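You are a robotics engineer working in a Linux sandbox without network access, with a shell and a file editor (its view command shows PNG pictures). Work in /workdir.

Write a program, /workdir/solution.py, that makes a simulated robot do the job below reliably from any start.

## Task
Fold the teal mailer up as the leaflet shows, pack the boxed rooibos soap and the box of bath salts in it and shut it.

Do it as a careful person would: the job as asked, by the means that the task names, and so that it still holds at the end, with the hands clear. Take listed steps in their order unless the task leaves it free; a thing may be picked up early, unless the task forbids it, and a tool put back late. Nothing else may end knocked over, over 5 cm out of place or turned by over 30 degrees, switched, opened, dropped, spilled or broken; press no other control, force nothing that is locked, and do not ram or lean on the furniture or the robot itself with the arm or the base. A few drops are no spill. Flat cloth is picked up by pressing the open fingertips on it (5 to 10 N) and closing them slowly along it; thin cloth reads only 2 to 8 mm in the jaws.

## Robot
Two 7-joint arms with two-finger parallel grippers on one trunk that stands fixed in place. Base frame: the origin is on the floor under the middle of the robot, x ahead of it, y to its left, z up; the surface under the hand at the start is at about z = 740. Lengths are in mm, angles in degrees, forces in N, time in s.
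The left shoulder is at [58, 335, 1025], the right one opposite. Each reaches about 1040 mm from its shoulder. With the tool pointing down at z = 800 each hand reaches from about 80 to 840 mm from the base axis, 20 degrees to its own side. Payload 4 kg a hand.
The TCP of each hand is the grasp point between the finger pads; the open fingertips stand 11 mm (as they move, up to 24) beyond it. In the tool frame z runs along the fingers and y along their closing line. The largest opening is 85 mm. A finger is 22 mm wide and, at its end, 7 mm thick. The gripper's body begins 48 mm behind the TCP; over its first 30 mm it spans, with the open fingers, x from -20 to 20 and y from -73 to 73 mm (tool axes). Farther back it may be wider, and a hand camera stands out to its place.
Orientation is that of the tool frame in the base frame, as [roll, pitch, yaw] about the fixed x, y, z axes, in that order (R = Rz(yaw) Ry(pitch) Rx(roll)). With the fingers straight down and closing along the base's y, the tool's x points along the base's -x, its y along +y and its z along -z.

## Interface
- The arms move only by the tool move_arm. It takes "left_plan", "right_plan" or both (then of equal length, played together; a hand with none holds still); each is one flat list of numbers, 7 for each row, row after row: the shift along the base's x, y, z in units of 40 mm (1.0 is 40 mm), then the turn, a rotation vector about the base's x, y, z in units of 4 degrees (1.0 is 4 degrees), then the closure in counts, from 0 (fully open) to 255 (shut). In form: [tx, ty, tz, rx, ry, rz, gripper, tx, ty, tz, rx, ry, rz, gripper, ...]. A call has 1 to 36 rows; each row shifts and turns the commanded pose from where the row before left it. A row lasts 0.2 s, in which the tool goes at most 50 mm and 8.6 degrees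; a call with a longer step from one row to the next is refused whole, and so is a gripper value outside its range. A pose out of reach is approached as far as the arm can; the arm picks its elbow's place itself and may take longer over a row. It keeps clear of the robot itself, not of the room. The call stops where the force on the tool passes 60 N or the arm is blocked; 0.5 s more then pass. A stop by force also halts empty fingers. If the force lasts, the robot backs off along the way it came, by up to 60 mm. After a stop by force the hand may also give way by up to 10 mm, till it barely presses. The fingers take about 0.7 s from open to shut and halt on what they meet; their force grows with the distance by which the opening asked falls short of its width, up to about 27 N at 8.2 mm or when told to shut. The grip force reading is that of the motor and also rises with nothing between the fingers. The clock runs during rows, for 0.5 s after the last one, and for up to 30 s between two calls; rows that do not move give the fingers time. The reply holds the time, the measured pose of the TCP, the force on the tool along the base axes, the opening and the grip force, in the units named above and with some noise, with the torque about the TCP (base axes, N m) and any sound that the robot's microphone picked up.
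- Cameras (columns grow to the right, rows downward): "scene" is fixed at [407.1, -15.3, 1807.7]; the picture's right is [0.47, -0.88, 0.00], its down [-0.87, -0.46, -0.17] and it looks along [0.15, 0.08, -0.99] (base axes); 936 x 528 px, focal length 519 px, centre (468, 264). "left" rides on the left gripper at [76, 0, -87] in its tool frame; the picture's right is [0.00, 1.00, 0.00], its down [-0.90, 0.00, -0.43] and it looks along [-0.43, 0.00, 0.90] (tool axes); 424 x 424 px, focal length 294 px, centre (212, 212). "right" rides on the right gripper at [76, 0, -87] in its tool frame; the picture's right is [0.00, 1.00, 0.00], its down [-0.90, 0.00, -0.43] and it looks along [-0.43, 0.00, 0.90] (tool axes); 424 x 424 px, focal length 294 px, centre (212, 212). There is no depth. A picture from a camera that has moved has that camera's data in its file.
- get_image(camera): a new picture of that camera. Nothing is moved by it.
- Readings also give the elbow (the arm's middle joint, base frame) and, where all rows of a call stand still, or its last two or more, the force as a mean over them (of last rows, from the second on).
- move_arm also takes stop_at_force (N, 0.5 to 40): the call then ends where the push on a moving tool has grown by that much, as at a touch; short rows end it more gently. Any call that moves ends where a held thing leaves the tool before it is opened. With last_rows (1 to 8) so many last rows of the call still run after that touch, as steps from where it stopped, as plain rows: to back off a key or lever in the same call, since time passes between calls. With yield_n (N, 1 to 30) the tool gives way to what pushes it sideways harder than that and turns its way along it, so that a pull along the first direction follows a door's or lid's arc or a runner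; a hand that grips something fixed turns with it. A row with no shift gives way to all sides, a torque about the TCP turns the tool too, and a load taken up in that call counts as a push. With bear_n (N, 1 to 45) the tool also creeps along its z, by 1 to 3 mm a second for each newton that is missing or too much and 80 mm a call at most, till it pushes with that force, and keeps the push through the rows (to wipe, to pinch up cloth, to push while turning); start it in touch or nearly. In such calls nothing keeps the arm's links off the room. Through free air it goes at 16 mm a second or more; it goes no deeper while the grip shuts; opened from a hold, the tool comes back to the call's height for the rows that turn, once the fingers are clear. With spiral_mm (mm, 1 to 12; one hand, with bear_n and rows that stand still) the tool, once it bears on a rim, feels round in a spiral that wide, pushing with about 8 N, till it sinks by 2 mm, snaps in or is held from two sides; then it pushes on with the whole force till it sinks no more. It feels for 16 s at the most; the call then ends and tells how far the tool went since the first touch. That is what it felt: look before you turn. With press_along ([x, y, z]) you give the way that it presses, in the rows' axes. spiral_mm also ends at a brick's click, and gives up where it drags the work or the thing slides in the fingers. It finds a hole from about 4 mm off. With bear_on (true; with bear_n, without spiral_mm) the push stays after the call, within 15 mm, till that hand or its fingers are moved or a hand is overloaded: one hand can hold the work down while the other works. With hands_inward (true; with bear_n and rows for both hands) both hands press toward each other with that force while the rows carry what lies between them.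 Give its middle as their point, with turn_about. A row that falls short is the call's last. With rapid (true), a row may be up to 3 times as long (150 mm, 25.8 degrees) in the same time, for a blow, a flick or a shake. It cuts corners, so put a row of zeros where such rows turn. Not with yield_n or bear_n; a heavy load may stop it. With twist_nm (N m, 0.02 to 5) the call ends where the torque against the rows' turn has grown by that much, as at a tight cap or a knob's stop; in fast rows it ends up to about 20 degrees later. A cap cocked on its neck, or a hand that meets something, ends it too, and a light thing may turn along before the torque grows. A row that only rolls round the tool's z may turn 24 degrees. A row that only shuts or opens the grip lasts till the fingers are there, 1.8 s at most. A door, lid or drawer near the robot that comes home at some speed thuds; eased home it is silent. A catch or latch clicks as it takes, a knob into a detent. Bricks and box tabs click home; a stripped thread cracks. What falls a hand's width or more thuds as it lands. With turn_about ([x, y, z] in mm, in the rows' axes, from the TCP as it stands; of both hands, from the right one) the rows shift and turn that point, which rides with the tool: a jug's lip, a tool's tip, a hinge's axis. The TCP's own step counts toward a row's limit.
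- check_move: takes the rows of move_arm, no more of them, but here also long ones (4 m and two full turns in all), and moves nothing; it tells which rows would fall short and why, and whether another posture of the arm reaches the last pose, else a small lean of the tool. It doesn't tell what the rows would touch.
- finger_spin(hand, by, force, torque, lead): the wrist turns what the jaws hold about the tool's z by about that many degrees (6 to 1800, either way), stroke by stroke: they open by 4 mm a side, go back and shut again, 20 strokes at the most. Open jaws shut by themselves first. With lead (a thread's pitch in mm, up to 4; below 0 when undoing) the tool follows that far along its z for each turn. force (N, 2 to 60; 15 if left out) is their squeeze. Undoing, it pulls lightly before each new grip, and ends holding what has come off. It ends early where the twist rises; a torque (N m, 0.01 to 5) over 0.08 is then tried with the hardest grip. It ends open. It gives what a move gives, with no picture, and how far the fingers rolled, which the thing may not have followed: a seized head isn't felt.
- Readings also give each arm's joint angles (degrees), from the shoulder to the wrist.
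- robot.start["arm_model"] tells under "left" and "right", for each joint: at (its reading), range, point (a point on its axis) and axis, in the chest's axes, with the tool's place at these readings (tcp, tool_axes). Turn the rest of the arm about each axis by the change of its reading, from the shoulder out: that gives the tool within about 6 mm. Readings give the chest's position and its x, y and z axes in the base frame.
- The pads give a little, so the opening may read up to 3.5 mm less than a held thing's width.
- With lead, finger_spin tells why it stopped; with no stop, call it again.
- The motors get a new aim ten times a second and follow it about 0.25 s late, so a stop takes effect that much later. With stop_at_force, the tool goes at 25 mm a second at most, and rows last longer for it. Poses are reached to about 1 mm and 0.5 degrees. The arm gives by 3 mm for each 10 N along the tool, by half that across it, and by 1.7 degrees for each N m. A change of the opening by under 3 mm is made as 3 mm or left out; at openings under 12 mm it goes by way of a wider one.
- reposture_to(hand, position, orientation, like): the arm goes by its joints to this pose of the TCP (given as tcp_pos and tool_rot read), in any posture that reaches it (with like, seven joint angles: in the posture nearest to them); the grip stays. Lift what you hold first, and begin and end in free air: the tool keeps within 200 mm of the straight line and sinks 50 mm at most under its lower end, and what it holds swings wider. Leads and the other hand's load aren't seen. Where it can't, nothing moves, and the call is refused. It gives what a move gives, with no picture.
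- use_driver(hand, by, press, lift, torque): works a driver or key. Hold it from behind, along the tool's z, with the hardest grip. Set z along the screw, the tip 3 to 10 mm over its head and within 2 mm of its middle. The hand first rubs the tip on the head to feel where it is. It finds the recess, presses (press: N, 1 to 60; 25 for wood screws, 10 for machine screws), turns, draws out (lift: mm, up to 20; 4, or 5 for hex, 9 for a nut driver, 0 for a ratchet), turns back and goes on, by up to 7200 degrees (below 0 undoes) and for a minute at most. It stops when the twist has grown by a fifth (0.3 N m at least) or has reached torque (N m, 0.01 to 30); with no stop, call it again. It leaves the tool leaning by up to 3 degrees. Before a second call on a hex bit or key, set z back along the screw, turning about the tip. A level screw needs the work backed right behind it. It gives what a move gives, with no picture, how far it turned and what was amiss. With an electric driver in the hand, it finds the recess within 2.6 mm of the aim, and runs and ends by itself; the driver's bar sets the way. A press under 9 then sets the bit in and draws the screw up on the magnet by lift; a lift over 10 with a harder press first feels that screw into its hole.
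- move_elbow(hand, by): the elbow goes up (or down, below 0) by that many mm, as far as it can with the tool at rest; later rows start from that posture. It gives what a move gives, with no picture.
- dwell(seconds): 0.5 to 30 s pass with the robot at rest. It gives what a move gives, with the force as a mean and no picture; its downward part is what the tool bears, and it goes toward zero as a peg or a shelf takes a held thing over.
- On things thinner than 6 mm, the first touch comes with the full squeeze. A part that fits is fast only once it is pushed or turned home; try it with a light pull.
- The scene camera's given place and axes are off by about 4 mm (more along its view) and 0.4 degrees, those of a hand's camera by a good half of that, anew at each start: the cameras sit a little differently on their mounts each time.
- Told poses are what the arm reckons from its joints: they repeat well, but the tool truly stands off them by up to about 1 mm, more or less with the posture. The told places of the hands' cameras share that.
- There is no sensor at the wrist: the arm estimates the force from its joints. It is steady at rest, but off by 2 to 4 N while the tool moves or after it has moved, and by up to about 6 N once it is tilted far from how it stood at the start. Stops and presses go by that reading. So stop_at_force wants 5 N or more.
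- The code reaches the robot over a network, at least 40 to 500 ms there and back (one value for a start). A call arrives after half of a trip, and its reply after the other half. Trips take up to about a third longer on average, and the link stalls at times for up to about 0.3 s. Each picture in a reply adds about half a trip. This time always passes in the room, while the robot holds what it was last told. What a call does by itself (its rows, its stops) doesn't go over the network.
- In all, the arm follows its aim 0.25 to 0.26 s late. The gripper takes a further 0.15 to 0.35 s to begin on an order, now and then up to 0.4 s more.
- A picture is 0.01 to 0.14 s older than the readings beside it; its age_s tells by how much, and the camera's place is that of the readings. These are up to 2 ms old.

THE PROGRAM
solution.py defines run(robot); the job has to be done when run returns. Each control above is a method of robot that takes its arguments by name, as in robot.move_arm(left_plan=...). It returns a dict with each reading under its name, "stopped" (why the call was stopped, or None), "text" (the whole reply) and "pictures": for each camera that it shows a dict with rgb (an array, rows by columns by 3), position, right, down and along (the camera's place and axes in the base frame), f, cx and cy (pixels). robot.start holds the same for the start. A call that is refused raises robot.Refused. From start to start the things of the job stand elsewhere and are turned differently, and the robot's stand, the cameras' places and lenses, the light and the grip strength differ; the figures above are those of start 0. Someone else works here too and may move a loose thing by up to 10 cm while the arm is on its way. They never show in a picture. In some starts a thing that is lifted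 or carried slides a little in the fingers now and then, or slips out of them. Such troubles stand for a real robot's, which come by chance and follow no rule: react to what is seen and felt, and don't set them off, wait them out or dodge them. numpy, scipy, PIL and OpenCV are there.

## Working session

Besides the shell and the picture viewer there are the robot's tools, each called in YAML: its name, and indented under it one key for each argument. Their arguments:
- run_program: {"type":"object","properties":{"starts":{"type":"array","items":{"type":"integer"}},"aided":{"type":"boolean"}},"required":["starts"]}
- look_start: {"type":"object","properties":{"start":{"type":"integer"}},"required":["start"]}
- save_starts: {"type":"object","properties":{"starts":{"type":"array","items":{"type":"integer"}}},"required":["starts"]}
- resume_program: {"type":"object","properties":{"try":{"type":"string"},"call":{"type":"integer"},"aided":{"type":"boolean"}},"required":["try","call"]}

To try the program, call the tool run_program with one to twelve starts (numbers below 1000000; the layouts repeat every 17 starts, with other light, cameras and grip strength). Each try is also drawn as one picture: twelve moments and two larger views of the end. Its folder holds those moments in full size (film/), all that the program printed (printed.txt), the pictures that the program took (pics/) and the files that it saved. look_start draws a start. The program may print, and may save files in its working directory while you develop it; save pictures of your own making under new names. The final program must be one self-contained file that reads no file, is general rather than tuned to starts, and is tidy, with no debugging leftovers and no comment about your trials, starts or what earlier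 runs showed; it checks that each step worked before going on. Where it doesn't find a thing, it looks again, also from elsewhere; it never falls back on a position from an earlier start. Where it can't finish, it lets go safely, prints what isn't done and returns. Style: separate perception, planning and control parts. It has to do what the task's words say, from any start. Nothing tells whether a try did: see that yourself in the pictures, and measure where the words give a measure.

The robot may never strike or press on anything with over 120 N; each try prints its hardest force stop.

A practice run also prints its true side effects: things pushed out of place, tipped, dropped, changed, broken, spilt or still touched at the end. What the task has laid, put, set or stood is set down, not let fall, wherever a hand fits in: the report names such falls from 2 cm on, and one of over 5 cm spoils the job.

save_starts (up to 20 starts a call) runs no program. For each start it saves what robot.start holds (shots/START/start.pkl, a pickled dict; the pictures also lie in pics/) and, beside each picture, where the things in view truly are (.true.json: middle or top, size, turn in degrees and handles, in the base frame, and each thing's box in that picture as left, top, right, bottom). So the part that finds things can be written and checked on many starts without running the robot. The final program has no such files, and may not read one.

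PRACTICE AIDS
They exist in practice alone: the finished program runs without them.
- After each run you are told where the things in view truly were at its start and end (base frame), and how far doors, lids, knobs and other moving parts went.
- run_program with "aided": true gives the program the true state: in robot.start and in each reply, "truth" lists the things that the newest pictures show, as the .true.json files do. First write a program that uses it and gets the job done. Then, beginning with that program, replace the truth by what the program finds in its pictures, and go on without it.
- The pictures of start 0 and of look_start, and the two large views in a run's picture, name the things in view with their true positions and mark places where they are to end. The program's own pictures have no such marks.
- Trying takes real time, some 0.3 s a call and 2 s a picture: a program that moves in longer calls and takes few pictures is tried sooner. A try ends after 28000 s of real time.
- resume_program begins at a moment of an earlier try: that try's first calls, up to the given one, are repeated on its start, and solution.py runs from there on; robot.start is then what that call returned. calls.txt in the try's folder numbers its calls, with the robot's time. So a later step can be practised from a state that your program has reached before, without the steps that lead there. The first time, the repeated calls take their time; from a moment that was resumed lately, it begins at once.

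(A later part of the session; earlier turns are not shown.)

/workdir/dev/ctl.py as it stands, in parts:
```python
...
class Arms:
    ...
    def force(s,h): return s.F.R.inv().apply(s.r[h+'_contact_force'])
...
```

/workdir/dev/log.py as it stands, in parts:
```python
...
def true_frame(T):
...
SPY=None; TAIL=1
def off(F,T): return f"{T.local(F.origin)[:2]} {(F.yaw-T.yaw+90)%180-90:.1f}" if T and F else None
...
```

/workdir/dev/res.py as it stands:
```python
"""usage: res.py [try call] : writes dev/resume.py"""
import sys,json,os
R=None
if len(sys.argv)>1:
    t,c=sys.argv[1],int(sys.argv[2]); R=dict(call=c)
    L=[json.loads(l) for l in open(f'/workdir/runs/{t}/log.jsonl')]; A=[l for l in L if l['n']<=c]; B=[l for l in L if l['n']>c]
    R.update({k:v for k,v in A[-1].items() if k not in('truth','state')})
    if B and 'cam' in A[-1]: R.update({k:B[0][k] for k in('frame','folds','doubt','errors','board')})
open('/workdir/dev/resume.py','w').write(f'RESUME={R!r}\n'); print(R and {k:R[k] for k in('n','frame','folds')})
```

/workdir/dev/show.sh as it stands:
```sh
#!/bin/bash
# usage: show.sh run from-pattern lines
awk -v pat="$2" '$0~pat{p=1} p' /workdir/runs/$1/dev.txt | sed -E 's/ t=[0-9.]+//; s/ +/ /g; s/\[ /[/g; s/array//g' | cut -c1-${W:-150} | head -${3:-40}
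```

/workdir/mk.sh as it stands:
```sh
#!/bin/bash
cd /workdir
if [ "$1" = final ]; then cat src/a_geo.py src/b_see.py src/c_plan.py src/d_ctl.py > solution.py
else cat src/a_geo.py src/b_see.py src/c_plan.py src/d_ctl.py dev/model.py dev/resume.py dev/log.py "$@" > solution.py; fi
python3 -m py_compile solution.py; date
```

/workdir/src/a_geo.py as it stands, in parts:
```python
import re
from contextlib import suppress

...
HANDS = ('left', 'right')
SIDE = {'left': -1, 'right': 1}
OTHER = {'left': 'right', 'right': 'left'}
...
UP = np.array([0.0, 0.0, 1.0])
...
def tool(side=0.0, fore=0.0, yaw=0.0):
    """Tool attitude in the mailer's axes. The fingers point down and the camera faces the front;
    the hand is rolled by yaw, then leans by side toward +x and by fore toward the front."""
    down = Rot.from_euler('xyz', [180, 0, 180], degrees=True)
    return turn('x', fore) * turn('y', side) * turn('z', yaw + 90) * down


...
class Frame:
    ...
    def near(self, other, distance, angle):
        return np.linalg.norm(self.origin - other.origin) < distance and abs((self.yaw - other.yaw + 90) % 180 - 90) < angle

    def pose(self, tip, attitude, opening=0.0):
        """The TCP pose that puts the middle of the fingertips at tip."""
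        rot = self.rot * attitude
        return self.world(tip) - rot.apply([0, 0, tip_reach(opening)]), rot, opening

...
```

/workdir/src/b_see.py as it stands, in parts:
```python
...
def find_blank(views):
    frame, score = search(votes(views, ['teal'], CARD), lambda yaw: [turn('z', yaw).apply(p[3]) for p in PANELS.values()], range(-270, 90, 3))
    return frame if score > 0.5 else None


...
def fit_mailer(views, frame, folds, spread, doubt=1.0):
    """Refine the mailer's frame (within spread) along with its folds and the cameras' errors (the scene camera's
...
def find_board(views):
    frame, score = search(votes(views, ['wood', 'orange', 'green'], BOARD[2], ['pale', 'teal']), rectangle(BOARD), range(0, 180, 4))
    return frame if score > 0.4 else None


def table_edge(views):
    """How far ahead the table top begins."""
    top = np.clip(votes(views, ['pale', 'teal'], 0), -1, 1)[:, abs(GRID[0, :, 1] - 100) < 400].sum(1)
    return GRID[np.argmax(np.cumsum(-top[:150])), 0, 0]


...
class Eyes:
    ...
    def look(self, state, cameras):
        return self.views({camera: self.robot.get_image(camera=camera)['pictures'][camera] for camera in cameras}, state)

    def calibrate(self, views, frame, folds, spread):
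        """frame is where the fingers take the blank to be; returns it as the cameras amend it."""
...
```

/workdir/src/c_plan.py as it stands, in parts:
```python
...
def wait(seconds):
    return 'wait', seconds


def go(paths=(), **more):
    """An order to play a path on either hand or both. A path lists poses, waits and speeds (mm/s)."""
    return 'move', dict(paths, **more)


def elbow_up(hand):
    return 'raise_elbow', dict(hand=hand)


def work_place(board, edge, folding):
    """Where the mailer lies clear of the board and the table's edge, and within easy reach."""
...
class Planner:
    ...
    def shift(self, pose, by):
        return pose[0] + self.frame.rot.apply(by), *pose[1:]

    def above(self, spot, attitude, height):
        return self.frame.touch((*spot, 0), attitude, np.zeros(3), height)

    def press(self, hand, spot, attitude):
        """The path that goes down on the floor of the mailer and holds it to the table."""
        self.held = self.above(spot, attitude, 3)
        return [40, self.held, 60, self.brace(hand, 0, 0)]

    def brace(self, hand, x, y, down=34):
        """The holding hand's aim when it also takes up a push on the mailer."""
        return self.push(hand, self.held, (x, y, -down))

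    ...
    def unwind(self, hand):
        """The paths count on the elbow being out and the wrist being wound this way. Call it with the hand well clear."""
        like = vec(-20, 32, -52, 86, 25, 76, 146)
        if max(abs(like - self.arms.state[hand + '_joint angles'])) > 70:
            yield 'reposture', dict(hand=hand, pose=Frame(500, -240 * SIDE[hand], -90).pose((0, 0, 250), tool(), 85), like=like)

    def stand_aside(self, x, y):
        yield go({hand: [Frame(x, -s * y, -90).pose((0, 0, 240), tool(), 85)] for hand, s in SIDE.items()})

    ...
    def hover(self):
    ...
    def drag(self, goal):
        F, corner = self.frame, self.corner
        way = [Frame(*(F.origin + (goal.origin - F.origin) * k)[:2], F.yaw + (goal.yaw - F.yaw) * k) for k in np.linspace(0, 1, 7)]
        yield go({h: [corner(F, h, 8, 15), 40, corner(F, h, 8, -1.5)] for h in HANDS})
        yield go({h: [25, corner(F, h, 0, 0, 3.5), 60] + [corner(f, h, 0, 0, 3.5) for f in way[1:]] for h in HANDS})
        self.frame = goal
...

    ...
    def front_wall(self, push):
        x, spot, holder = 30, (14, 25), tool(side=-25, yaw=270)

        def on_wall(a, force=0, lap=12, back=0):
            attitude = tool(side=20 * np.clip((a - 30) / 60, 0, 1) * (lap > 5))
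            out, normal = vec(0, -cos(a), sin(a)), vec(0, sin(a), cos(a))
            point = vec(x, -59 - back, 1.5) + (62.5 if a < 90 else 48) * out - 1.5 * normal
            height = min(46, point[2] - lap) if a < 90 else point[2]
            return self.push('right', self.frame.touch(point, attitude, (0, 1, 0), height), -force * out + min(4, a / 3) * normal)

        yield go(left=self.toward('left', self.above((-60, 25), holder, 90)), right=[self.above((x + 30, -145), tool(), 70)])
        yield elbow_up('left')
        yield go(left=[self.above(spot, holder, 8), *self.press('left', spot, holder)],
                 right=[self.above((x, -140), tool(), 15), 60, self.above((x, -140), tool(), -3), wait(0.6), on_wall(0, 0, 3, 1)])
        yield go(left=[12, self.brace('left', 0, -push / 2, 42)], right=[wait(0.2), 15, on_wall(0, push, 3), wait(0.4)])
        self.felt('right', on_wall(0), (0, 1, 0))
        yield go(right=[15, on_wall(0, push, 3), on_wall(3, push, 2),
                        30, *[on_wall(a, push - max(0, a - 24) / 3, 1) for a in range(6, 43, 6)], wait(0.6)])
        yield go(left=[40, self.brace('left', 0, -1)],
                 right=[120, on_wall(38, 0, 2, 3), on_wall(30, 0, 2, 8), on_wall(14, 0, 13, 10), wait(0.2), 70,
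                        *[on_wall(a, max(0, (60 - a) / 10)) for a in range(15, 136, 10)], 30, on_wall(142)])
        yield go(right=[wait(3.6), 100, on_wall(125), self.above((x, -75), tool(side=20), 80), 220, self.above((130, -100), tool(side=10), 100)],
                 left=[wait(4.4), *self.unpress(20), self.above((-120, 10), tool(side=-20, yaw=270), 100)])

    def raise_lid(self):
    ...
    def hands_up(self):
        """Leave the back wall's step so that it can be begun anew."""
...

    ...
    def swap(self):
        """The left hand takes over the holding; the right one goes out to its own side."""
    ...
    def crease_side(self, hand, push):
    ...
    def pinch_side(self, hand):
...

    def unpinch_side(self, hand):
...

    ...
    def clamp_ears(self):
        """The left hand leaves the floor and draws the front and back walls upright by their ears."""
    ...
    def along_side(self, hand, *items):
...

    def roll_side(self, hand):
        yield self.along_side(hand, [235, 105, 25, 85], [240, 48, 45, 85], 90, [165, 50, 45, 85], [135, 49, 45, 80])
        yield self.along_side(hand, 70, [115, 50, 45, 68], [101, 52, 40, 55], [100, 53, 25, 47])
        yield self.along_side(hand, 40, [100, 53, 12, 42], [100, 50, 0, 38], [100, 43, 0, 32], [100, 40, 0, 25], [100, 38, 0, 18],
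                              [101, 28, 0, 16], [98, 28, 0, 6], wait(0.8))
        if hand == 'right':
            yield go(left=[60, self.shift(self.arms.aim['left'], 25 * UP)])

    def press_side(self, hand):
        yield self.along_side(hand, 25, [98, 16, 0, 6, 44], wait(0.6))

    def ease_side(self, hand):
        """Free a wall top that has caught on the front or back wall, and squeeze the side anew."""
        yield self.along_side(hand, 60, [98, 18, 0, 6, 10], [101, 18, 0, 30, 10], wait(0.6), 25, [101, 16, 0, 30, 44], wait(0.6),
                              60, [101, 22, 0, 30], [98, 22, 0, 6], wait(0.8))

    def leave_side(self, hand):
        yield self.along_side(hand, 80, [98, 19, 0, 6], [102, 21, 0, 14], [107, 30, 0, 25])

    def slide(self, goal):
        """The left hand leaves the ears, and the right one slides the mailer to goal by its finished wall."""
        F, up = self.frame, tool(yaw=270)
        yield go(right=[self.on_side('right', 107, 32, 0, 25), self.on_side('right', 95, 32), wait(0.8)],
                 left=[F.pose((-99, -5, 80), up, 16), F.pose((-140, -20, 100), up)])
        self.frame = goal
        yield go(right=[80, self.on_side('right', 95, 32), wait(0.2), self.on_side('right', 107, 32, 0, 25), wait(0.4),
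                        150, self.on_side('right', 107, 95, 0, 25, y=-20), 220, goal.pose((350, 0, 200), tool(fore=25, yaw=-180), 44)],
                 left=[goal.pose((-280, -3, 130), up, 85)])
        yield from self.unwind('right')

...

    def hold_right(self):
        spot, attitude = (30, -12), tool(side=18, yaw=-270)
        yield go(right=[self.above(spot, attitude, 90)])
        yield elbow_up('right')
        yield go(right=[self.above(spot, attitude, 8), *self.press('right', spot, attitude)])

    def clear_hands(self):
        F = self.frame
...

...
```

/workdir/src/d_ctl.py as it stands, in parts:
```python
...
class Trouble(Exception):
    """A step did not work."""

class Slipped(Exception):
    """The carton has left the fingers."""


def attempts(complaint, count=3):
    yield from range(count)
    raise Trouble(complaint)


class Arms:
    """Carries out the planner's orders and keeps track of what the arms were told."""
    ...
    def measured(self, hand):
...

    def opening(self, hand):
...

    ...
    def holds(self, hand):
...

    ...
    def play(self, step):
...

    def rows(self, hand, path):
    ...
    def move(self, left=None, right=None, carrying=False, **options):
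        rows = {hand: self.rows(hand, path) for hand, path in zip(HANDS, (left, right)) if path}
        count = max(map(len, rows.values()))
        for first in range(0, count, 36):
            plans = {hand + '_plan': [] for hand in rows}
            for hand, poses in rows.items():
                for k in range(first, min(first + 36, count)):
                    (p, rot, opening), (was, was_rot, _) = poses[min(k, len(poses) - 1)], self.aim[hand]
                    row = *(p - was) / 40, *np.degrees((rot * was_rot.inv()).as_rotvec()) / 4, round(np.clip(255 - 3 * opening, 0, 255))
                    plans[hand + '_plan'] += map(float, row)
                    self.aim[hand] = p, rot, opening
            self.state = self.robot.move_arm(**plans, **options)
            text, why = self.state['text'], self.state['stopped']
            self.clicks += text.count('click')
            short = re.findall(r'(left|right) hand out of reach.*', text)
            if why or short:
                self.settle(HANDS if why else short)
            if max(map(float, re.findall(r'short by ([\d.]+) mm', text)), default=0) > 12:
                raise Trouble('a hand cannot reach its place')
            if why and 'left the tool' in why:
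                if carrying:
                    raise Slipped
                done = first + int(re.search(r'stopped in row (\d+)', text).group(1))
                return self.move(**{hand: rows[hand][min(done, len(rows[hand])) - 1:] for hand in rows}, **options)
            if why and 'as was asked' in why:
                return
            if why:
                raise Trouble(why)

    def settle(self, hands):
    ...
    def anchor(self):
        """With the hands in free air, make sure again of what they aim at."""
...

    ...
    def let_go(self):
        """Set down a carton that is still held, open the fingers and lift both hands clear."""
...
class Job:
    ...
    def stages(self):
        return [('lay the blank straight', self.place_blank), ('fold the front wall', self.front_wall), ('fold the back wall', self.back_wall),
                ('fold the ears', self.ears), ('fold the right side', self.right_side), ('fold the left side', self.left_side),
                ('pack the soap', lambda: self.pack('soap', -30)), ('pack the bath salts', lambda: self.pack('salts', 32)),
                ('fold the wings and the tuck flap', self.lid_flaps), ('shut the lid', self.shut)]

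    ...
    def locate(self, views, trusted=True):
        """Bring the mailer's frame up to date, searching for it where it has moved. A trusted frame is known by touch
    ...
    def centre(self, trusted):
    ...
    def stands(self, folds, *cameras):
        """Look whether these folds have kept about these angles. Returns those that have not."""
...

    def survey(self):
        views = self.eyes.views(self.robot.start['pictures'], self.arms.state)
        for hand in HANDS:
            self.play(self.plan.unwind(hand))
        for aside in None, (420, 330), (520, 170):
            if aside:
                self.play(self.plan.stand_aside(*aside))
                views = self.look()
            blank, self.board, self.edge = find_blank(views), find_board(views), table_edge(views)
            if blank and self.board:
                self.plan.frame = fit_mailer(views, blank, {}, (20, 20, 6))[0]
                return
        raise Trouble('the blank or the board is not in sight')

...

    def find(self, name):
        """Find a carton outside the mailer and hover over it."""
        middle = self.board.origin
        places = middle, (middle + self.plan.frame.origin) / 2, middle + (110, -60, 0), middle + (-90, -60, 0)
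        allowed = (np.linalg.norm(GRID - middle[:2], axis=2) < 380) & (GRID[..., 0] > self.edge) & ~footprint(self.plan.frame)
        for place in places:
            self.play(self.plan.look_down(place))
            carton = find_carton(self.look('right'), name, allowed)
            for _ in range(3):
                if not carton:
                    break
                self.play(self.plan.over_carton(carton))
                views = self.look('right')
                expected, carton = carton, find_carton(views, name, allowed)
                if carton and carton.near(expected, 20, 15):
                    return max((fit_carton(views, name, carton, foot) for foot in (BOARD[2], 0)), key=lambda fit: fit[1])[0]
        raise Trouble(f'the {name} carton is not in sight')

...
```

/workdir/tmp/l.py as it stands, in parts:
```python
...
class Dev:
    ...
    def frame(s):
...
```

View /tmp/v.png

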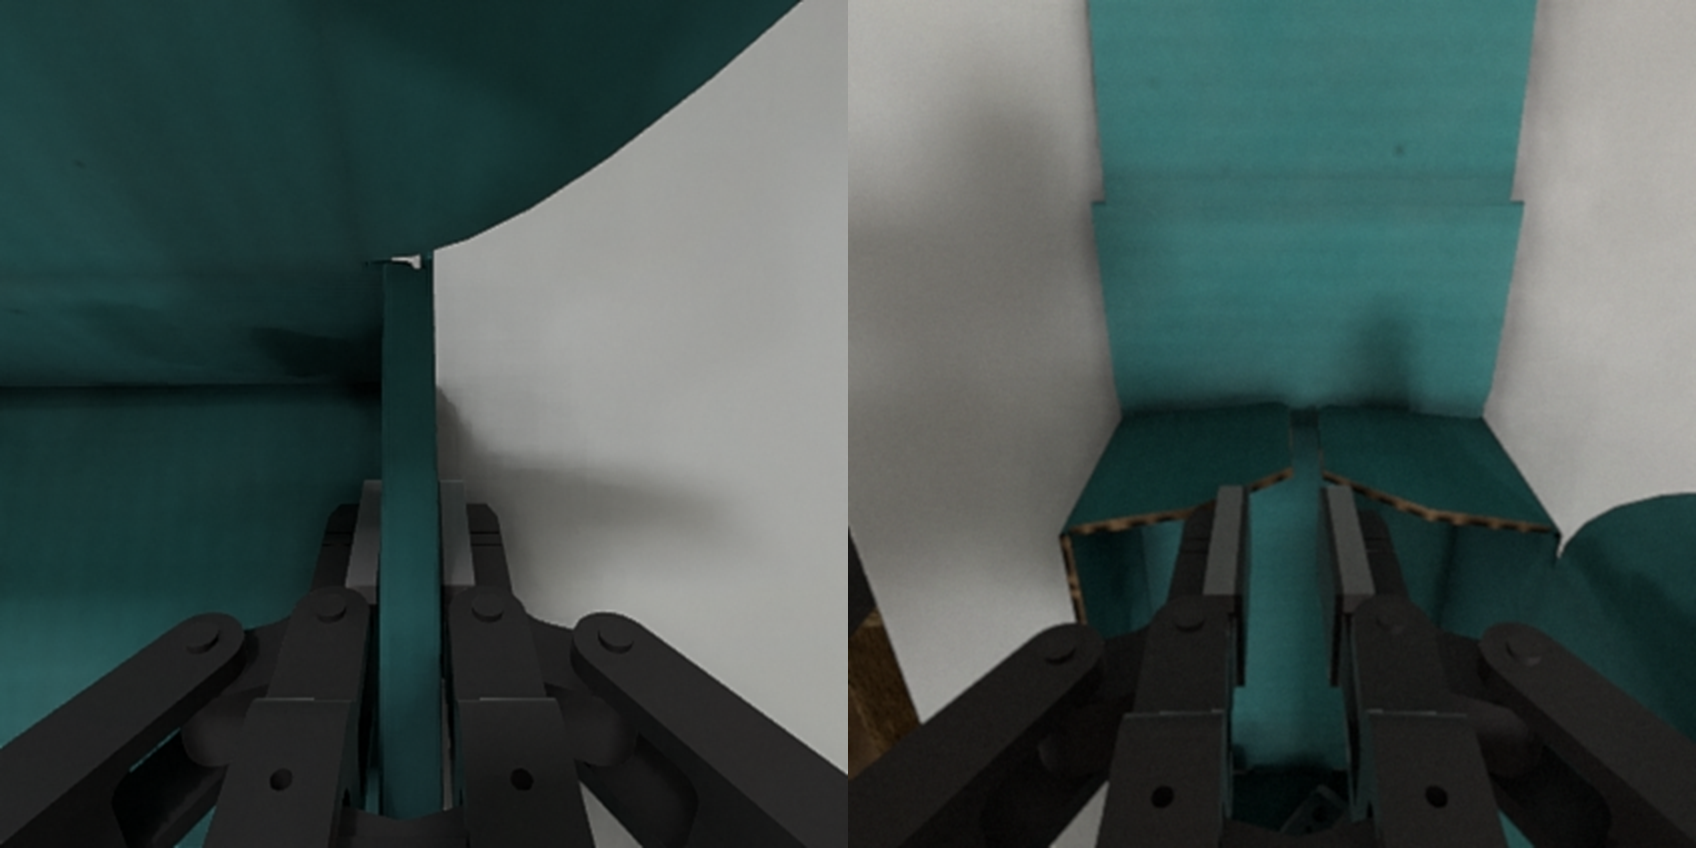

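```bash
cd /workdir && cat > dev/x6.py <<'EOF'
TAIL=30
def custom(job, stages):
    def t():
        A=job.arms; F=job.plan.frame; P=job.plan
        def see():
            v=job.look('scene'); T=SPY.truth
            print('true',off(true_frame(T),F), ' '.join(f"{n[12:]}={t['now']:.1f}" for n,t in sorted(T.items()) if 'now' in t and n.startswith('teal') and abs(t['now'])>1.5))
        A.move(left=[60,P.shift(A.aim['left'],-17*UP)]); see()
        job.play([P.along_side('right',60,[101,28,0,16],wait(0.6))]); see()
        job.play([P.along_side('right',60,[98,28,0,6],wait(0.8))]); see()
        job.play(P.press_side('right') ); see()
    return [('t',t)]
Arms.let_go=lambda s:None
EOF
python3 dev/res.py 063_start179 66; ./mk.sh dev/x6.py
```

```text
{'n': 66, 'frame': [466.01758755322453, 191.20889659107715, -89.79923375096477], 'folds': {'front': 73, 'back': 67, 'lid': 0, 'left back ear': 84, 'left front ear': 84, 'right back ear': 84, 'right front ear': 84, 'right inner': 39, 'right outer': 42}}
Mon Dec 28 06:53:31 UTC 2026
```

resume_program:
  try: "063_start179"
  call: 66
  aided: true

```text
start 179: the program ran to its end; ended at 191 s after 8 calls; force stops 0; side effects: gift mailer left front ear is still touched; gift mailer right side is still touched; gift mailer right roll is still touched; gift mailer right inner is still touched; picture: runs/069_start179/film.png
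truly, at the start (base frame, mm): teal mailer middle [478.0, 96.0, 741.0], turned -107.0 degrees; boxed rooibos soap middle [383.0, -211.0, 757.0], turned -129.0 degrees; teal mailer inside top [482.0, 95.0, 743.0], turned -107.0 degrees; box of bath salts middle [455.0, -269.0, 757.0], turned -129.0 degrees; toiletries board middle [419.0, -240.0, 744.0], turned -129.0 degrees; teal mailer front wall middle [391.0, 122.0, 741.0], turned to 0.0 degrees (shut 90.0, open 0.0); teal mailer right inner wall middle [420.0, -95.0, 741.0], turned to 0.0 degrees (shut 90.0, open 0.0); teal mailer back wall middle [565.0, 70.0, 741.0], turned to -0.0 degrees (shut 90.0, open 0.0); teal mailer left front ear middle [427.0, 238.0, 741.0], turned to -0.0 degrees (shut 90.0, open 0.0); teal mailer left outer wall middle [515.0, 220.0, 741.0], turned to -0.0 degrees (shut 90.0, open 0.0); teal mailer right front ear middle [357.0, 6.0, 741.0], turned to -0.0 degrees (shut 90.0, open 0.0); teal mailer right outer wall middle [440.0, -29.0, 741.0], turned to -0.0 degrees (shut 90.0, open 0.0); teal mailer right wall top middle [430.0, -62.0, 741.0], turned to 0.0 degrees (shut 90.0, open 0.0); teal mailer left wall top middle [525.0, 254.0, 741.0], turned to 0.0 degrees (shut 90.0, open 0.0); teal mailer left back ear middle [598.0, 186.0, 741.0], turned to 0.0 degrees (shut 90.0, open 0.0); teal mailer right back ear middle [528.0, -46.0, 741.0], turned to 0.0 degrees (shut 90.0, open 0.0)
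truly, at the end (base frame, mm): teal mailer middle [469.0, 191.0, 742.0], turned -88.0 degrees; boxed rooibos soap middle [383.0, -211.0, 757.0], turned -129.0 degrees; teal mailer inside top [473.0, 192.0, 743.0], turned -88.0 degrees; box of bath salts middle [455.0, -269.0, 757.0], turned -129.0 degrees; teal mailer right inner wall middle [472.0, 99.0, 774.0], turned to 94.8 degrees (shut 90.0, open 0.0); teal mailer right outer wall middle [472.0, 93.0, 773.0], turned to 89.6 degrees (shut 90.0, open 0.0); teal mailer right wall top middle [472.0, 96.0, 805.0], turned to 85.6 degrees (shut 90.0, open 0.0); teal mailer left front ear middle [434.0, 289.0, 772.0], turned to 82.6 degrees (shut 90.0, open 0.0); teal mailer left back ear middle [499.0, 289.0, 772.0], turned to 84.9 degrees (shut 90.0, open 0.0); teal mailer left outer wall middle [466.0, 321.0, 742.0], turned to 0.2 degrees (shut 90.0, open 0.0); teal mailer left lid wing middle [532.0, 303.0, 862.0], turned to -1.3 degrees (shut 90.0, open 0.0); teal mailer left wall top middle [465.0, 356.0, 742.0], turned to -0.0 degrees (shut 90.0, open 0.0); teal mailer right lid wing middle [538.0, 83.0, 862.0], turned to -1.4 degrees (shut 90.0, open 0.0); teal mailer back wall middle [528.0, 193.0, 773.0], turned to 89.9 degrees (shut 90.0, open 0.0); teal mailer front wall middle [410.0, 190.0, 773.0], turned to 90.2 degrees (shut 90.0, open 0.0); teal mailer left inner wall middle [464.0, 390.0, 742.0], turned to -0.0 degrees (shut 90.0, open 0.0)
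truly, parts that move: teal mailer front wall turns from 90 (shut) to 0 (open) degrees: 0 at the start, 0 to 90.2 on the way, 90.2 at the end; teal mailer right inner wall turns from 90 (shut) to 0 (open) degrees: 0 at the start, 0 to 121.4 on the way, 94.8 at the end; teal mailer back wall turns from 90 (shut) to 0 (open) degrees: -0 at the start, -0 to 91.4 on the way, 89.9 at the end; teal mailer left front ear turns from 90 (shut) to 0 (open) degrees: -0 at the start, -0 to 82.7 on the way, 82.6 at the end; teal mailer left outer wall turns from 90 (shut) to 0 (open) degrees: -0 at the start, -0 to 0.3 on the way, 0.2 at the end; teal mailer right front ear turns from 90 (shut) to 0 (open) degrees: -0 at the start, -0 to -0 on the way, -0 at the end; teal mailer right outer wall turns from 90 (shut) to 0 (open) degrees: -0 at the start, -0 to 90.4 on the way, 89.6 at the end; teal mailer right wall top turns from 90 (shut) to 0 (open) degrees: 0 at the start, 0 to 85.6 on the way, 85.6 at the end
   #67 t=183.9 l [-100.4   -1.9   53.3] e [-1.4  0.1  0.3] F [0.  0.8 4. ] w 15.2 [ 33  36  40 113 -34  42 -63]
  see #68 bw=91 fw=90 lbe=85 lfe=83 riw=121 row=90 rwt=59 []
true [-1.8  4.2] 0.7 back wall=91.4 front wall=89.5 left back ear=85.1 left front ear=82.6 right inner wall=120.6 right outer wall=90.4 right wall top=59.0
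step - #68
   #69 t=185.5 r [92.6 24.2 28.1] e [-0.3 -0.7  0.2] F [ 1.  -0.7  0.2] w 16.7 [  66   50    4  100 -105  -33   51]
  see #70 bw=90 fw=90 lbe=85 lfe=82 riw=120 row=90 rwt=50 []
true [1.2 3.8] 1.1 back wall=90.2 front wall=89.9 left back ear=85.0 left front ear=81.7 right inner wall=119.7 right outer wall=90.0 right wall top=49.9
step - #70
   #71 t=187.9 r [94.9 23.8 27.5] e [-0.1 -1.1 -0.3] F [ 1.6 -1.8 -0.2] w 9.1 [  66   50    4  101 -105  -33   51]
  see #72 bw=90 fw=90 lbe=85 lfe=82 riw=121 row=90 rwt=58 []
true [0.2 3.2] 1.1 back wall=90.0 front wall=90.2 left back ear=85.0 left front ear=82.3 right inner wall=121.4 right outer wall=90.4 right wall top=58.1
step press_side #72
   #73 t=191.1 r [94.5 25.  17.6] e [-4.6  5.9 30.1] F [ 3.7 -1.1 45.8] w 9.9 [  67   51    6  101 -101  -32   45]
  TXT 73 ['heard: click, click']
  see #74 bw=90 fw=90 lbe=85 lfe=83 riw=95 row=90 rwt=86 []
true [-0.1  3.2] 1.3 back wall=89.9 front wall=90.2 left back ear=84.9 left front ear=82.6 right inner wall=94.9 right outer wall=89.6 right wall top=85.5
The mailer is folded, packed and shut.
```

```bash
cd /workdir && grep -v '  see' runs/069_start179/dev.txt | cut -c1-200
```

```text
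   #67 t=183.9 l [-100.4   -1.9   53.3] e [-1.4  0.1  0.3] F [0.  0.8 4. ] w 15.2 [ 33  36  40 113 -34  42 -63]
true [-1.8  4.2] 0.7 back wall=91.4 front wall=89.5 left back ear=85.1 left front ear=82.6 right inner wall=120.6 right outer wall=90.4 right wall top=59.0
step - #68
   #69 t=185.5 r [92.6 24.2 28.1] e [-0.3 -0.7  0.2] F [ 1.  -0.7  0.2] w 16.7 [  66   50    4  100 -105  -33   51]
true [1.2 3.8] 1.1 back wall=90.2 front wall=89.9 left back ear=85.0 left front ear=81.7 right inner wall=119.7 right outer wall=90.0 right wall top=49.9
step - #70
   #71 t=187.9 r [94.9 23.8 27.5] e [-0.1 -1.1 -0.3] F [ 1.6 -1.8 -0.2] w 9.1 [  66   50    4  101 -105  -33   51]
true [0.2 3.2] 1.1 back wall=90.0 front wall=90.2 left back ear=85.0 left front ear=82.3 right inner wall=121.4 right outer wall=90.4 right wall top=58.1
step press_side #72
   #73 t=191.1 r [94.5 25.  17.6] e [-4.6  5.9 30.1] F [ 3.7 -1.1 45.8] w 9.9 [  67   51    6  101 -101  -32   45]
  TXT 73 ['heard: click, click']
true [-0.1  3.2] 1.3 back wall=89.9 front wall=90.2 left back ear=84.9 left front ear=82.6 right inner wall=94.9 right outer wall=89.6 right wall top=85.5
The mailer is folded, packed and shut.
```

```bash
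cd /workdir && sed -i 's/^        A.move(left=\[60,P.shift(A.aim\[.left.\],-17\*UP)\]); see()/        pass/' dev/x6.py && sed -i 's/TAIL=30/TAIL=1/' dev/x6.py && ./mk.sh dev/x6.py
```

```text
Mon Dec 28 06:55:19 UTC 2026
```

resume_program:
  try: "063_start179"
  call: 66
  aided: true

```text
start 179: the program ran to its end; ended at 190 s after 6 calls; force stops 0; side effects: gift mailer right side is still touched; gift mailer right roll is still touched; gift mailer right inner is still touched; picture: runs/070_start179/film.png
truly, at the start (base frame, mm): teal mailer middle [478.0, 96.0, 741.0], turned -107.0 degrees; boxed rooibos soap middle [383.0, -211.0, 757.0], turned -129.0 degrees; teal mailer inside top [482.0, 95.0, 743.0], turned -107.0 degrees; box of bath salts middle [455.0, -269.0, 757.0], turned -129.0 degrees; toiletries board middle [419.0, -240.0, 744.0], turned -129.0 degrees; teal mailer front wall middle [391.0, 122.0, 741.0], turned to 0.0 degrees (shut 90.0, open 0.0); teal mailer right inner wall middle [420.0, -95.0, 741.0], turned to 0.0 degrees (shut 90.0, open 0.0); teal mailer back wall middle [565.0, 70.0, 741.0], turned to -0.0 degrees (shut 90.0, open 0.0); teal mailer left front ear middle [427.0, 238.0, 741.0], turned to -0.0 degrees (shut 90.0, open 0.0); teal mailer left outer wall middle [515.0, 220.0, 741.0], turned to -0.0 degrees (shut 90.0, open 0.0); teal mailer right front ear middle [357.0, 6.0, 741.0], turned to -0.0 degrees (shut 90.0, open 0.0); teal mailer right outer wall middle [440.0, -29.0, 741.0], turned to -0.0 degrees (shut 90.0, open 0.0); teal mailer right wall top middle [430.0, -62.0, 741.0], turned to 0.0 degrees (shut 90.0, open 0.0); teal mailer left wall top middle [525.0, 254.0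, 741.0], turned to 0.0 degrees (shut 90.0, open 0.0); teal mailer left back ear middle [598.0, 186.0, 741.0], turned to 0.0 degrees (shut 90.0, open 0.0); teal mailer right back ear middle [528.0, -46.0, 741.0], turned to 0.0 degrees (shut 90.0, open 0.0)
truly, at the end (base frame, mm): teal mailer middle [471.0, 192.0, 743.0], turned -89.0 degrees; boxed rooibos soap middle [383.0, -211.0, 757.0], turned -129.0 degrees; teal mailer inside top [475.0, 192.0, 745.0], turned -89.0 degrees; box of bath salts middle [455.0, -269.0, 757.0], turned -129.0 degrees; teal mailer right inner wall middle [472.0, 99.0, 774.0], turned to 91.1 degrees (shut 90.0, open 0.0); teal mailer right outer wall middle [472.0, 93.0, 773.0], turned to 89.6 degrees (shut 90.0, open 0.0); teal mailer right wall top middle [472.0, 96.0, 804.0], turned to 89.4 degrees (shut 90.0, open 0.0); teal mailer right back ear middle [506.0, 97.0, 773.0], turned to 89.5 degrees (shut 90.0, open 0.0); teal mailer left front ear middle [436.0, 289.0, 777.0], turned to 82.7 degrees (shut 90.0, open 0.0); teal mailer left back ear middle [505.0, 289.0, 777.0], turned to 84.9 degrees (shut 90.0, open 0.0); teal mailer left lid wing middle [542.0, 301.0, 866.0], turned to -1.3 degrees (shut 90.0, open 0.0); teal mailer left outer wall middle [470.0, 322.0, 746.0], turned to -0.2 degrees (shut 90.0, open 0.0); teal mailer left wall top middle [470.0, 357.0, 747.0], turned to -0.0 degrees (shut 90.0, open 0.0); teal mailer back wall middle [532.0, 192.0, 775.0], turned to 86.8 degrees (shut 90.0, open 0.0); teal mailer right lid wing middle [544.0, 80.0, 861.0], turned to -1.4 degrees (shut 90.0, open 0.0); teal mailer front wall middle [411.0, 191.0, 775.0], turned to 87.5 degrees (shut 90.0, open 0.0)
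truly, parts that move: teal mailer front wall turns from 90 (shut) to 0 (open) degrees: 0 at the start, 0 to 89.5 on the way, 87.5 at the end; teal mailer right inner wall turns from 90 (shut) to 0 (open) degrees: 0 at the start, 0 to 121.8 on the way, 91.1 at the end; teal mailer back wall turns from 90 (shut) to 0 (open) degrees: -0 at the start, -0 to 91.4 on the way, 86.8 at the end; teal mailer left front ear turns from 90 (shut) to 0 (open) degrees: -0 at the start, -0 to 82.7 on the way, 82.7 at the end; teal mailer left outer wall turns from 90 (shut) to 0 (open) degrees: -0 at the start, -0.2 to 0.2 on the way, -0.2 at the end; teal mailer right front ear turns from 90 (shut) to 0 (open) degrees: -0 at the start, -0 to -0 on the way, -0 at the end; teal mailer right outer wall turns from 90 (shut) to 0 (open) degrees: -0 at the start, -0 to 90.5 on the way, 89.6 at the end; teal mailer right wall top turns from 90 (shut) to 0 (open) degrees: 0 at the start, 0 to 89.4 on the way, 89.4 at the end
The mailer is folded, packed and shut.
```

```bash
cd /workdir && grep -v '  see' runs/070_start179/dev.txt | cut -c1-200
```

```text
step - #66
   #67 t=184.3 r [92.6 24.8 28. ] e [-0.4 -0.3 -0.1] F [ 1.4 -0.5  1.8] w 16.7 [  66   50    5  100 -105  -33   50]
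true [1.2 4. ] 0.8 back wall=83.8 front wall=83.8 left back ear=84.9 left front ear=82.7 right inner wall=120.8 right outer wall=90.0 right wall top=48.5
step - #68
   #69 t=186.2 r [94.9 24.3 27.7] e [-0.1 -0.6 -0.2] F [ 0.6 -0.1  0.1] w 9.1 [  66   50    4  101 -105  -32   50]
true [-0.4  5. ] 0.4 back wall=83.9 front wall=83.9 left back ear=84.9 left front ear=82.7 right inner wall=121.6 right outer wall=90.4 right wall top=57.8
step press_side #70
   #71 t=189.5 r [94.4 24.5 16.5] e [-4.6  5.6 29.2] F [ 4.1 -1.4 44.8] w 9.5 [  67   51    6  101 -102  -31   45]
  TXT 71 ['heard: click, click']
true [-1.  5.] 0.4 back wall=86.5 front wall=87.5 left back ear=84.9 left front ear=82.7 right inner wall=91.2 right outer wall=89.6 right wall top=89.2
The mailer is folded, packed and shut.
```

```bash
cd /workdir && W=190 dev/show.sh 063_start177 'step front_wall' 22; W=190 dev/show.sh 063_start181 'step front_wall' 22 | tail -14; grep -n -A12 'def swap' src/c_plan.py | cut -c1-200
```

```text
step front_wall #10
 #11 l [-60.9 25.6 95. ] e [-0.8 0.5 0.4] F [0.6 0.9 -0.3] w 0.0 [28 44 58 108 -62 75 -32]
 #11 r [60. -145. 70.2] e [-0.1 -0. 0.2] F [-0.5 -0.3 -0.7] w 0.0 [32 55 -55 84 47 66 84]
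 #12 l [-61. 25.5 95.3] e [-0.9 0.5 0.7] F [1.6 0.8 0.4] w 0.0 [-3 33 8 106 -38 52 -53]
 TXT 12 ['left hand out of reach, approached as far as the arm can: row 1']
 #13 l [14. 25.2 7.3] e [0.2 4.1 17.5] F [-1.8 -1.4 35. ] w 0.0 [2 43 1 111 -49 35 -48]
 #13 r [29.1 -136.3 -0.3] e [-0.9 -2.8 2.7] F [0.2 -6.1 5.8] w 0.0 [37 63 -50 80 51 61 84]
 #14 l [14. 25.2 7.2] e [-0.9 13.7 22.8] F [-0.4 8.4 40.9] w 0.0 [1 43 0 112 -51 33 -46]
 #14 r [29.3 -132.1 -0.2] e [-2.8 -19.3 1.3] F [-1.3 -24.8 5.2] w 0.0 [36 64 -51 78 50 63 88]
 #15 r [29.9 -131.7 0.2] e [-3.4 -26.6 -35.9] F [0.1 -0.6 -0.2] w 0.0 [35 64 -51 77 50 63 88]
 TXT 15 ['stopped in row 5 (left hand): the force on the tool passed its limit at 60 N (the readings are from after the stop); the commanded pose is now the measured one']
 #16 l [14.2 25.3 8.3] e [1.6 1.4 -0.6] F [1.2 1. 4.7] w 15.5 [1 43 -1 112 -51 33 -46]
 #17 r [30. -132.4 0.3] e [-0.1 -0.9 -0.7] F [-0.2 -0.5 -0.5] w 16.1 [36 64 -51 78 50 63 88]
 #18 l [15.2 27.1 137. ] e [1. 1.8 -1.3] F [-0.4 0.4 0. ] w 16.1 [7 28 7 107 -39 50 -64]
 #19 r [30.7 -133.4 129.3] e [0.7 -0.8 -1. ] F [-1.6 -0.5 -2.3] w 16.1 [35 54 -56 71 42 76 93]
Stopped: stopped in row 5 (left hand): the force on the tool passed its limit at 60 N (the readings are from after the stop); the commanded pose is now the measured one. Not done: fold the f
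 #11 r [60.1 -144.8 70.8] e [0.1 0.2 0.8] F [-0.3 0.8 -0.6] w 0.0 [46 47 -26 82 22 57 103]
 #12 l [-60.2 24.7 94.4] e [-0.2 -0.3 -0.3] F [-0.7 -1.3 -0.1] w 0.0 [7 36 26 106 -47 59 -44]
 TXT 12 ['left hand out of reach, approached as far as the arm can: row 1']
 #13 l [14.1 24.2 6.6] e [0.2 3.1 17.1] F [-2.3 -3.8 35.9] w 0.0 [11 44 17 110 -60 45 -38]
 #13 r [29.6 -134.3 -2. ] e [-0.4 -0.8 1. ] F [-0.5 -1.6 0.8] w 0.0 [49 56 -22 77 24 52 103]
 #14 l [14.3 23.8 6.4] e [-0.1 12.2 22.5] F [-0.6 8.9 40.3] w 0.0 [11 44 16 112 -62 43 -35]
 #14 r [29.9 -133.5 -1.5] e [-1.8 -21. -0.9] F [-0.7 -25.7 2.2] w 0.0 [48 57 -24 75 23 54 105]
 #15 r [31.4 -127.7 2.8] e [-1.8 -22.7 -33.7] F [-1. -0.2 0.5] w 0.0 [48 57 -24 74 23 55 105]
 TXT 15 ['stopped in row 7 (left hand): the force on the tool passed its limit at 60 N (the readings are from after the stop); the commanded pose is now the measured one']
 #16 l [14.5 24.9 8. ] e [0.9 -0. 0.1] F [0.6 0.2 1.9] w 16.0 [10 44 16 112 -62 43 -35]
 #17 r [30.5 -130.1 2.2] e [-0.2 -1. -1. ] F [-2.6 0. -1. ] w 16.0 [48 57 -24 74 23 55 105]
 #18 l [15.2 24.8 137.6] e [0.7 -0.1 -0.4] F [0.7 0.2 -1.7] w 16.0 [16 29 24 107 -46 56 -55]
 #19 r [30.1 -131.1 131.5] e [-0.4 -1. -0.7] F [-1.1 -1.6 -1.6] w 16.0 [47 48 -28 68 20 71 107]
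Stopped: stopped in row 7 (left hand): the force on the tool passed its limit at 60 N (the readings are from after the stop); the commanded pose is now the measured one. Not done: fold the f
205:    def swap(self):
206-        """The left hand takes over the holding; the right one goes out to its own side."""
207-        spot, attitude = (-30, -4), tool(side=-18, yaw=270)
208-        p, rot = self.arms.measured('right')
209-        out, ready = self.frame.pose((190, -10, 100), self.frame.rot.inv() * rot), self.above((190, -10), tool(side=25, yaw=-190), 95)
210-        yield go(right=[60, (p + UP, rot, 0), 220, (p + 95 * UP, rot, 0), out, *self.rolling('right', out, ready), ready],
211-                 left=[wait(1), self.above((-185, -10), tool(side=-25, yaw=230), 95), self.above(spot, attitude, 90)])
212-        yield elbow_up('left')
213-        yield go(left=[self.above(spot, attitude, 8), *self.press('left', spot, attitude)])
214-
215-    # A side is creased at its far end, pinched there and stood up, then rolled over the ears till its tabs click home.
216-
217-    def crease_side(self, hand, push):
```

```bash
cd /workdir && python3 - <<'EOF'
import re
def sub(path, a, b, n=1):
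    s=open(path).read(); assert s.count(a)>=1,(path,a); 
    if n==1: assert s.count(a)==1,(path,a,s.count(a))
    open(path,'w').write(s.replace(a,b))
P='src/c_plan.py'; C='src/d_ctl.py'
sub(P,"self.brace('left', 0, -push / 2, 42)","self.brace('left', 0, -0.7 * push, 38)")
sub(P,"""        spot, attitude = (-30, -4), tool(side=-18, yaw=270)
        p, rot = self.arms.measured('right')
""","""        p, rot = self.arms.measured('right')
""")
sub(P,"""                 left=[wait(1), self.above((-185, -10), tool(side=-25, yaw=230), 95), self.above(spot, attitude, 90)])
        yield elbow_up('left')
        yield go(left=[self.above(spot, attitude, 8), *self.press('left', spot, attitude)])
""","""                 left=[wait(1), self.above((-185, -10), tool(side=-25, yaw=230), 95), self.above((-30, -4), tool(side=-18, yaw=270), 90)])
        yield from self.hold('left')

    def hold(self, hand):
        \"\"\"Hold the mailer down between its front and back walls.\"\"\"
        s = SIDE[hand]
        spot, attitude = (30 * s, -8 - 4 * s), tool(side=18 * s, yaw=-270 * s)
        yield go({hand: [self.above(spot, attitude, 90)]})
        yield elbow_up(hand)
        yield go({hand: [self.above(spot, attitude, 8), *self.press(hand, spot, attitude)]})
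""")
sub(P,"""    def hold_right(self):
        spot, attitude = (30, -12), tool(side=18, yaw=-270)
        yield go(right=[self.above(spot, attitude, 90)])
        yield elbow_up('right')
        yield go(right=[self.above(spot, attitude, 8), *self.press('right', spot, attitude)])

""","")
s=open(P).read()
a=s.index("    def roll_side(self, hand):"); b=s.index("    def slide(self, goal):")
s=s[:a]+'''    def roll_side(self, hand):
        yield self.along_side(hand, [256, 105, 25, 85], [252, 48, 45, 85], 90, [165, 50, 45, 85], [135, 49, 45, 80])
        yield self.along_side(hand, 70, [115, 50, 45, 68], [101, 52, 40, 55], [100, 53, 25, 47])
        yield self.along_side(hand, 40, [100, 53, 12, 42], [100, 50, 0, 38], [100, 43, 0, 32], [100, 40, 0, 25], [100, 38, 0, 18], [101, 28, 0, 16])
        if hand == 'right':
            yield from self.unclamp_ears()

    def unclamp_ears(self):
        """Let the front and back walls spring out a little, so that the side's top goes down between them."""
        yield go(left=[60, self.frame.pose((-99, 0, 58), tool(yaw=270), 16)])

    def squeeze_side(self, hand):
        yield self.along_side(hand, 60, [101, 28, 0, 16], wait(0.6), 40, [98, 28, 0, 6], wait(0.8))

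    def press_side(self, hand):
        yield self.along_side(hand, 25, [98, 16, 0, 6, 44], wait(0.6))

    def leave_side(self, hand):
        yield self.along_side(hand, 80, [98, 19, 0, 6], [102, 21, 0, 14], [107, 30, 0, 25])

    def off_side(self, hand):
        yield self.along_side(hand, 80, [107, 30, 0, 40], [107, 115, 0, 40], 220, [200, 125, 15, 85])

'''+s[b:]
open(P,'w').write(s)

sub('src/a_geo.py',"from contextlib import suppress","from contextlib import contextmanager, suppress")
sub(C,'''class Slipped(Exception):''','''class Blocked(Trouble):
    """A hand was stopped by force."""


class Slipped(Exception):''')
sub(C,'''        count = max(map(len, rows.values()))
''','''        count, resting = max(map(len, rows.values())), {hand: [60, self.aim[hand]] for hand in HANDS if hand not in rows}
''')
sub(C,'''                return self.move(**{hand: rows[hand][min(done, len(rows[hand])) - 1:] for hand in rows}, **options)''',
'''                return self.move(**resting, **{hand: rows[hand][min(done, len(rows[hand])) - 1:] for hand in rows}, **options)''')
sub(C,"                raise Trouble(why)\n","                raise Blocked(why)\n")
s=open(C).read()
a=s.index("    def survey(self):"); b=s.index("    def find(self, name):")
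s=s[:a]+'''    @contextmanager
    def guarded(self, holder=None):
        """Where force stops a hand, take both hands off the mailer, find it anew and hold it down again."""
        try:
            yield
        except Blocked:
            self.arms.let_go()
            self.arms.anchor()
            self.locate(self.look(), trusted=False)
            if holder:
                self.play(self.plan.hold(holder))

    def survey(self):
        views = self.eyes.views(self.robot.start['pictures'], self.arms.state)
        for hand in HANDS:
            self.play(self.plan.unwind(hand))
        for aside in None, (420, 330), (520, 170):
            if aside:
                self.play(self.plan.stand_aside(*aside))
                views = self.look()
            blank, self.board, self.edge = find_blank(views), find_board(views), table_edge(views)
            if blank and self.board:
                self.plan.frame = fit_mailer(views, blank, {}, (20, 20, 6))[0]
                return
        raise Trouble('the blank or the board is not in sight')

    def blank_seen(self):
        views = self.look()
        blank = find_blank(views)
        return views, fit_mailer(views, blank or self.plan.frame, {}, (20, 20, 6))[0]

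    def place_blank(self):
        goal = work_place(self.board, self.edge, True)
        for _ in attempts('the blank does not come to lie straight', 5):
            with self.guarded():
                self.play(self.plan.hover())
                expected, self.plan.frame = self.plan.frame, self.blank_seen()[1]
                if not self.plan.frame.near(expected, 25, 8):
                    continue
                self.play(self.plan.drag(goal))
                views, self.plan.frame = self.blank_seen()
                if self.plan.frame.near(goal, 8, 2):
                    self.plan.frame = self.eyes.calibrate(views, goal, {}, (1.5, 2, 0.8))
                    return

    def front_wall(self):
        for k in attempts('the front wall does not stay up', 5):
            with self.guarded():
                self.play(self.plan.front_wall(21 + 2 * k))
                if not self.stands({'front': 76}, 'right'):
                    self.plan.frame = self.eyes.calibrate(self.look(), self.plan.frame, self.folds, (1.5, 0.7, 0.3))
                    return

    def back_wall(self):
        for k in attempts('the back wall does not stay up', 4):
            with self.guarded():
                self.play(self.plan.raise_lid())
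                self.play(self.plan.back_wall(16 + 3 * k))
                if not self.stands({'back': 72}, 'left'):
                    return
                self.play(self.plan.hands_up())

    def ears(self):
        self.folds.update(front=73, back=67, lid=0)
        for hand in HANDS:
            if hand == 'right':
                self.play(self.plan.swap())
            todo = [f'{hand} back ear', f'{hand} front ear']
            for _ in attempts('an ear does not stay folded'):
                for ear in todo:
                    self.play(self.plan.ear(hand, ear.split()[1]))
                todo = list(self.stands(dict.fromkeys(todo, 84), hand))
                if not todo:
                    break

    def raise_side(self, hand):
        for k in attempts(f'the {hand} side does not come up', 4):
            with self.guarded(OTHER[hand]):
                self.play(self.plan.crease_side(hand, 17 + 3 * k))
                self.play(self.plan.pinch_side(hand))
                if self.arms.holds(hand):
                    self.play(self.plan.raise_side(hand))
                    self.folds[hand + ' inner'] = 39
                    if not self.stands({hand + ' outer': 42}, hand):
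                        return
                self.play(self.plan.unpinch_side(hand))

    def clicks_home(self, hand):
        """Squeeze the rolled side and press it down, as long as both of its walls are between the fingers."""
        clicks = self.arms.clicks
        for _ in range(3):
            self.play(self.plan.squeeze_side(hand))
            if self.arms.opening(hand) < 8:
                break
            with suppress(Blocked):
                self.play(self.plan.press_side(hand))
            if self.arms.clicks > clicks:
                break
        return self.arms.clicks > clicks

    def lock_side(self, hand):
        for _ in attempts(f'the {hand} side does not click home'):
            if hand == 'right':
                self.play(self.plan.clamp_ears())
            self.play(self.plan.roll_side(hand))
            if self.clicks_home(hand):
                break
            self.play(self.plan.off_side(hand))
            self.locate(self.look(), trusted=False)
        self.play(self.plan.leave_side(hand))
        self.folds.update({'front': 90, 'back': 90, 'lid': -5, **{f'{hand} {part}': 90 for part in ('outer', 'top', 'inner', 'front ear', 'back ear')}})

    def right_side(self):
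        self.raise_side('right')
        self.lock_side('right')

    def left_side(self):
        self.play(self.plan.slide(work_place(self.board, self.edge, False)))
        self.arms.anchor()
        self.centre(trusted=False)
        self.play(self.plan.hold('right'))
        self.raise_side('left')
        self.lock_side('left')
        self.play(self.plan.clear_hands())
        self.arms.anchor()

'''+s[b:]
s=s.replace("""        return [('lay the blank straight', self.place_blank), ('fold the front wall', self.front_wall), ('fold the back wall', self.back_wall),
                ('fold the ears', self.ears), ('fold the right side', self.right_side), ('fold the left side', self.left_side),
""","""        return [('find the blank', self.survey), ('lay the blank straight', self.place_blank),
                ('fold the front wall', self.front_wall), ('fold the back wall', self.back_wall), ('fold the ears', self.ears),
                ('fold the right side', self.right_side), ('fold the left side', self.left_side),
""")
open(C,'w').write(s)
EOF
python3 dev/res.py; ./mk.sh; cat dev/fake.py | head -60; python3 dev/fake.py 0 | tail -20
```

```text
None
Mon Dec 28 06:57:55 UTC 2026
"""usage: fake.py start cx cy [yaw] : runs solution.py on a kinematic stand-in and reports reach and joint margins"""
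import sys,pickle,json,numpy as np
from scipy.spatial.transform import Rotation as Rot
exec(open('/workdir/dev/kin.py').read())
class Fake:
    class Refused(Exception): pass
    def __init__(s,k):
        s.start=pickle.load(open(f'/workdir/shots/{k}/start.pkl','rb')); s.K={h:Kin(s.start,h) for h in('left','right')}
        s.q={h:np.array(s.start[h+'_joint angles']) for h in s.K}; s.t=0; s.w={h:85 for h in s.K}
        s.P={h:(np.array(s.start[h+'_tcp_pos']),Rot.from_euler('xyz',s.start[h+'_tool_rot'],degrees=True)) for h in s.K}
    def state(s):
        r=dict(stopped=None,text='click',time_s=round(s.t,1))
        for h in s.K:
            r.update({h+'_tcp_pos':s.P[h][0],h+'_tool_rot':s.P[h][1].as_euler('xyz',degrees=True),h+'_opening':s.w[h],h+'_contact_force':np.zeros(3),h+'_joint angles':s.q[h],h+'_finger_force':0,h+'_elbow':s.K[h].fk(s.q[h])[2][3]})
        return r
    def move_arm(s,**k):
        import traceback
        n=0
        for h in s.K:
            if h+'_plan' not in k: continue
            rows=np.array(k[h+'_plan']).reshape(-1,7); n=len(rows); worst=0; marg=np.full(7,999.)
            for r in rows:
                assert np.linalg.norm(r[:3])*40<=50.01 and np.linalg.norm(r[3:6])*4<=24
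                s.P[h]=(s.P[h][0]+r[:3]*40,Rot.from_rotvec(np.radians(r[3:6]*4))*s.P[h][1]); s.w[h]=(255-r[6])/3+(3 if r[6]==255 else 4 if round(r[6]) in(111,129) else 0)
                if np.abs(r[:6]).max()>0:
                    s.q[h],e,_=s.K[h].ik(*s.P[h],s.q[h],it=20,null=0.05); worst=max(worst,e)
                marg=np.minimum(marg,np.minimum(s.q[h]-s.K[h].lim[:,0],s.K[h].lim[:,1]-s.q[h]))
            import os
            if worst>1 or marg.min()<12 or STEP[0] in os.environ.get('V','').split():
                print(f'  !! {STEP[0]} {h} short {worst:.0f} margin J{marg.argmin()+1}={marg.min():.0f}',np.round(s.q[h]).astype(int))
        s.t+=n*0.2+0.8
        return s.state()
    def reposture_to(s,hand,position,orientation,like):
        s.P[hand]=(np.array(position),Rot.from_euler('xyz',orientation,degrees=True)); s.q[hand],e,_=s.K[hand].ik(*s.P[hand],like); return s.state()
    def move_elbow(s,hand,by):
        K=s.K[hand]; q=s.q[hand]
        for i in range(150):
            x,Q,P,A=K.fk(q); J=np.vstack([np.cross(A,x-P).T/300,A.T]); n=np.linalg.svd(J)[2][-1]
            g=(K.fk(q+n)[2][3,2]-K.fk(q-n)[2][3,2])
            if abs(g)<0.1: break
            q=K.ik(*s.P[hand],q+2*n*np.sign(g),it=3)[0]
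        s.q[hand]=q; return dict(s.state(),**{hand+'_elbow':np.round(K.fk(q)[2][3])})
    def dwell(s,seconds): s.t+=seconds; return s.state()
    def get_image(s,camera): return dict(pictures={camera:s.start['pictures'][camera]})
STEP=['']
def trial(k,tweak=None):
    g={}; exec(''.join(open(f'/workdir/src/{n}.py').read() for n in('a_geo','b_see','c_plan','d_ctl')),g); R=Fake(k); T={}
    for c in('scene','left','right'):
        for t in json.load(open(f'/workdir/shots/{k}/pics/000_{c}.true.json'))['things']: T[t['name']]=t
    N={'soap':'boxed rooibos soap','salts':'box of bath salts'}; J=[]
    init=g['Job'].__init__
    def i(s,r): init(s,r); J.append(s)
    g['Job'].__init__=i
    play=g['Arms'].play
    def p(s,step): STEP[0]=getattr(step,'__name__','-'); return play(s,step)
    g['Arms'].play=p
    fb=g['find_blank']; g['find_blank']=lambda v:fb(v) if J[0].plan.frame is g['SQUARE'] else J[0].plan.frame
    g['Eyes'].look=lambda s,state,cams:[type('V',(),dict(camera=c,error=np.zeros(6),correct=lambda *a:0))() for c in cams]
    g['fit_mailer']=lambda v,f,*a:(f,1); g['fold_seen']=lambda *a:None
    g['find_carton']=lambda v,n,a:g['Frame'](*T[N[n]]['centre'][:2],T[N[n]]['yaw']); g['fit_carton']=lambda v,n,f,foot:(f,1); g['fit_held']=lambda *a:(np.zeros(3),1)
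  !! roll_side left short 0 margin J4=12 [ -5  49 -34 131 -43 -49  35]
  !! clear_hands left short 0 margin J4=8 [-48  24 -37 128 -21  -6  40]
The mailer is folded, packed and shut.
0 time 360
```

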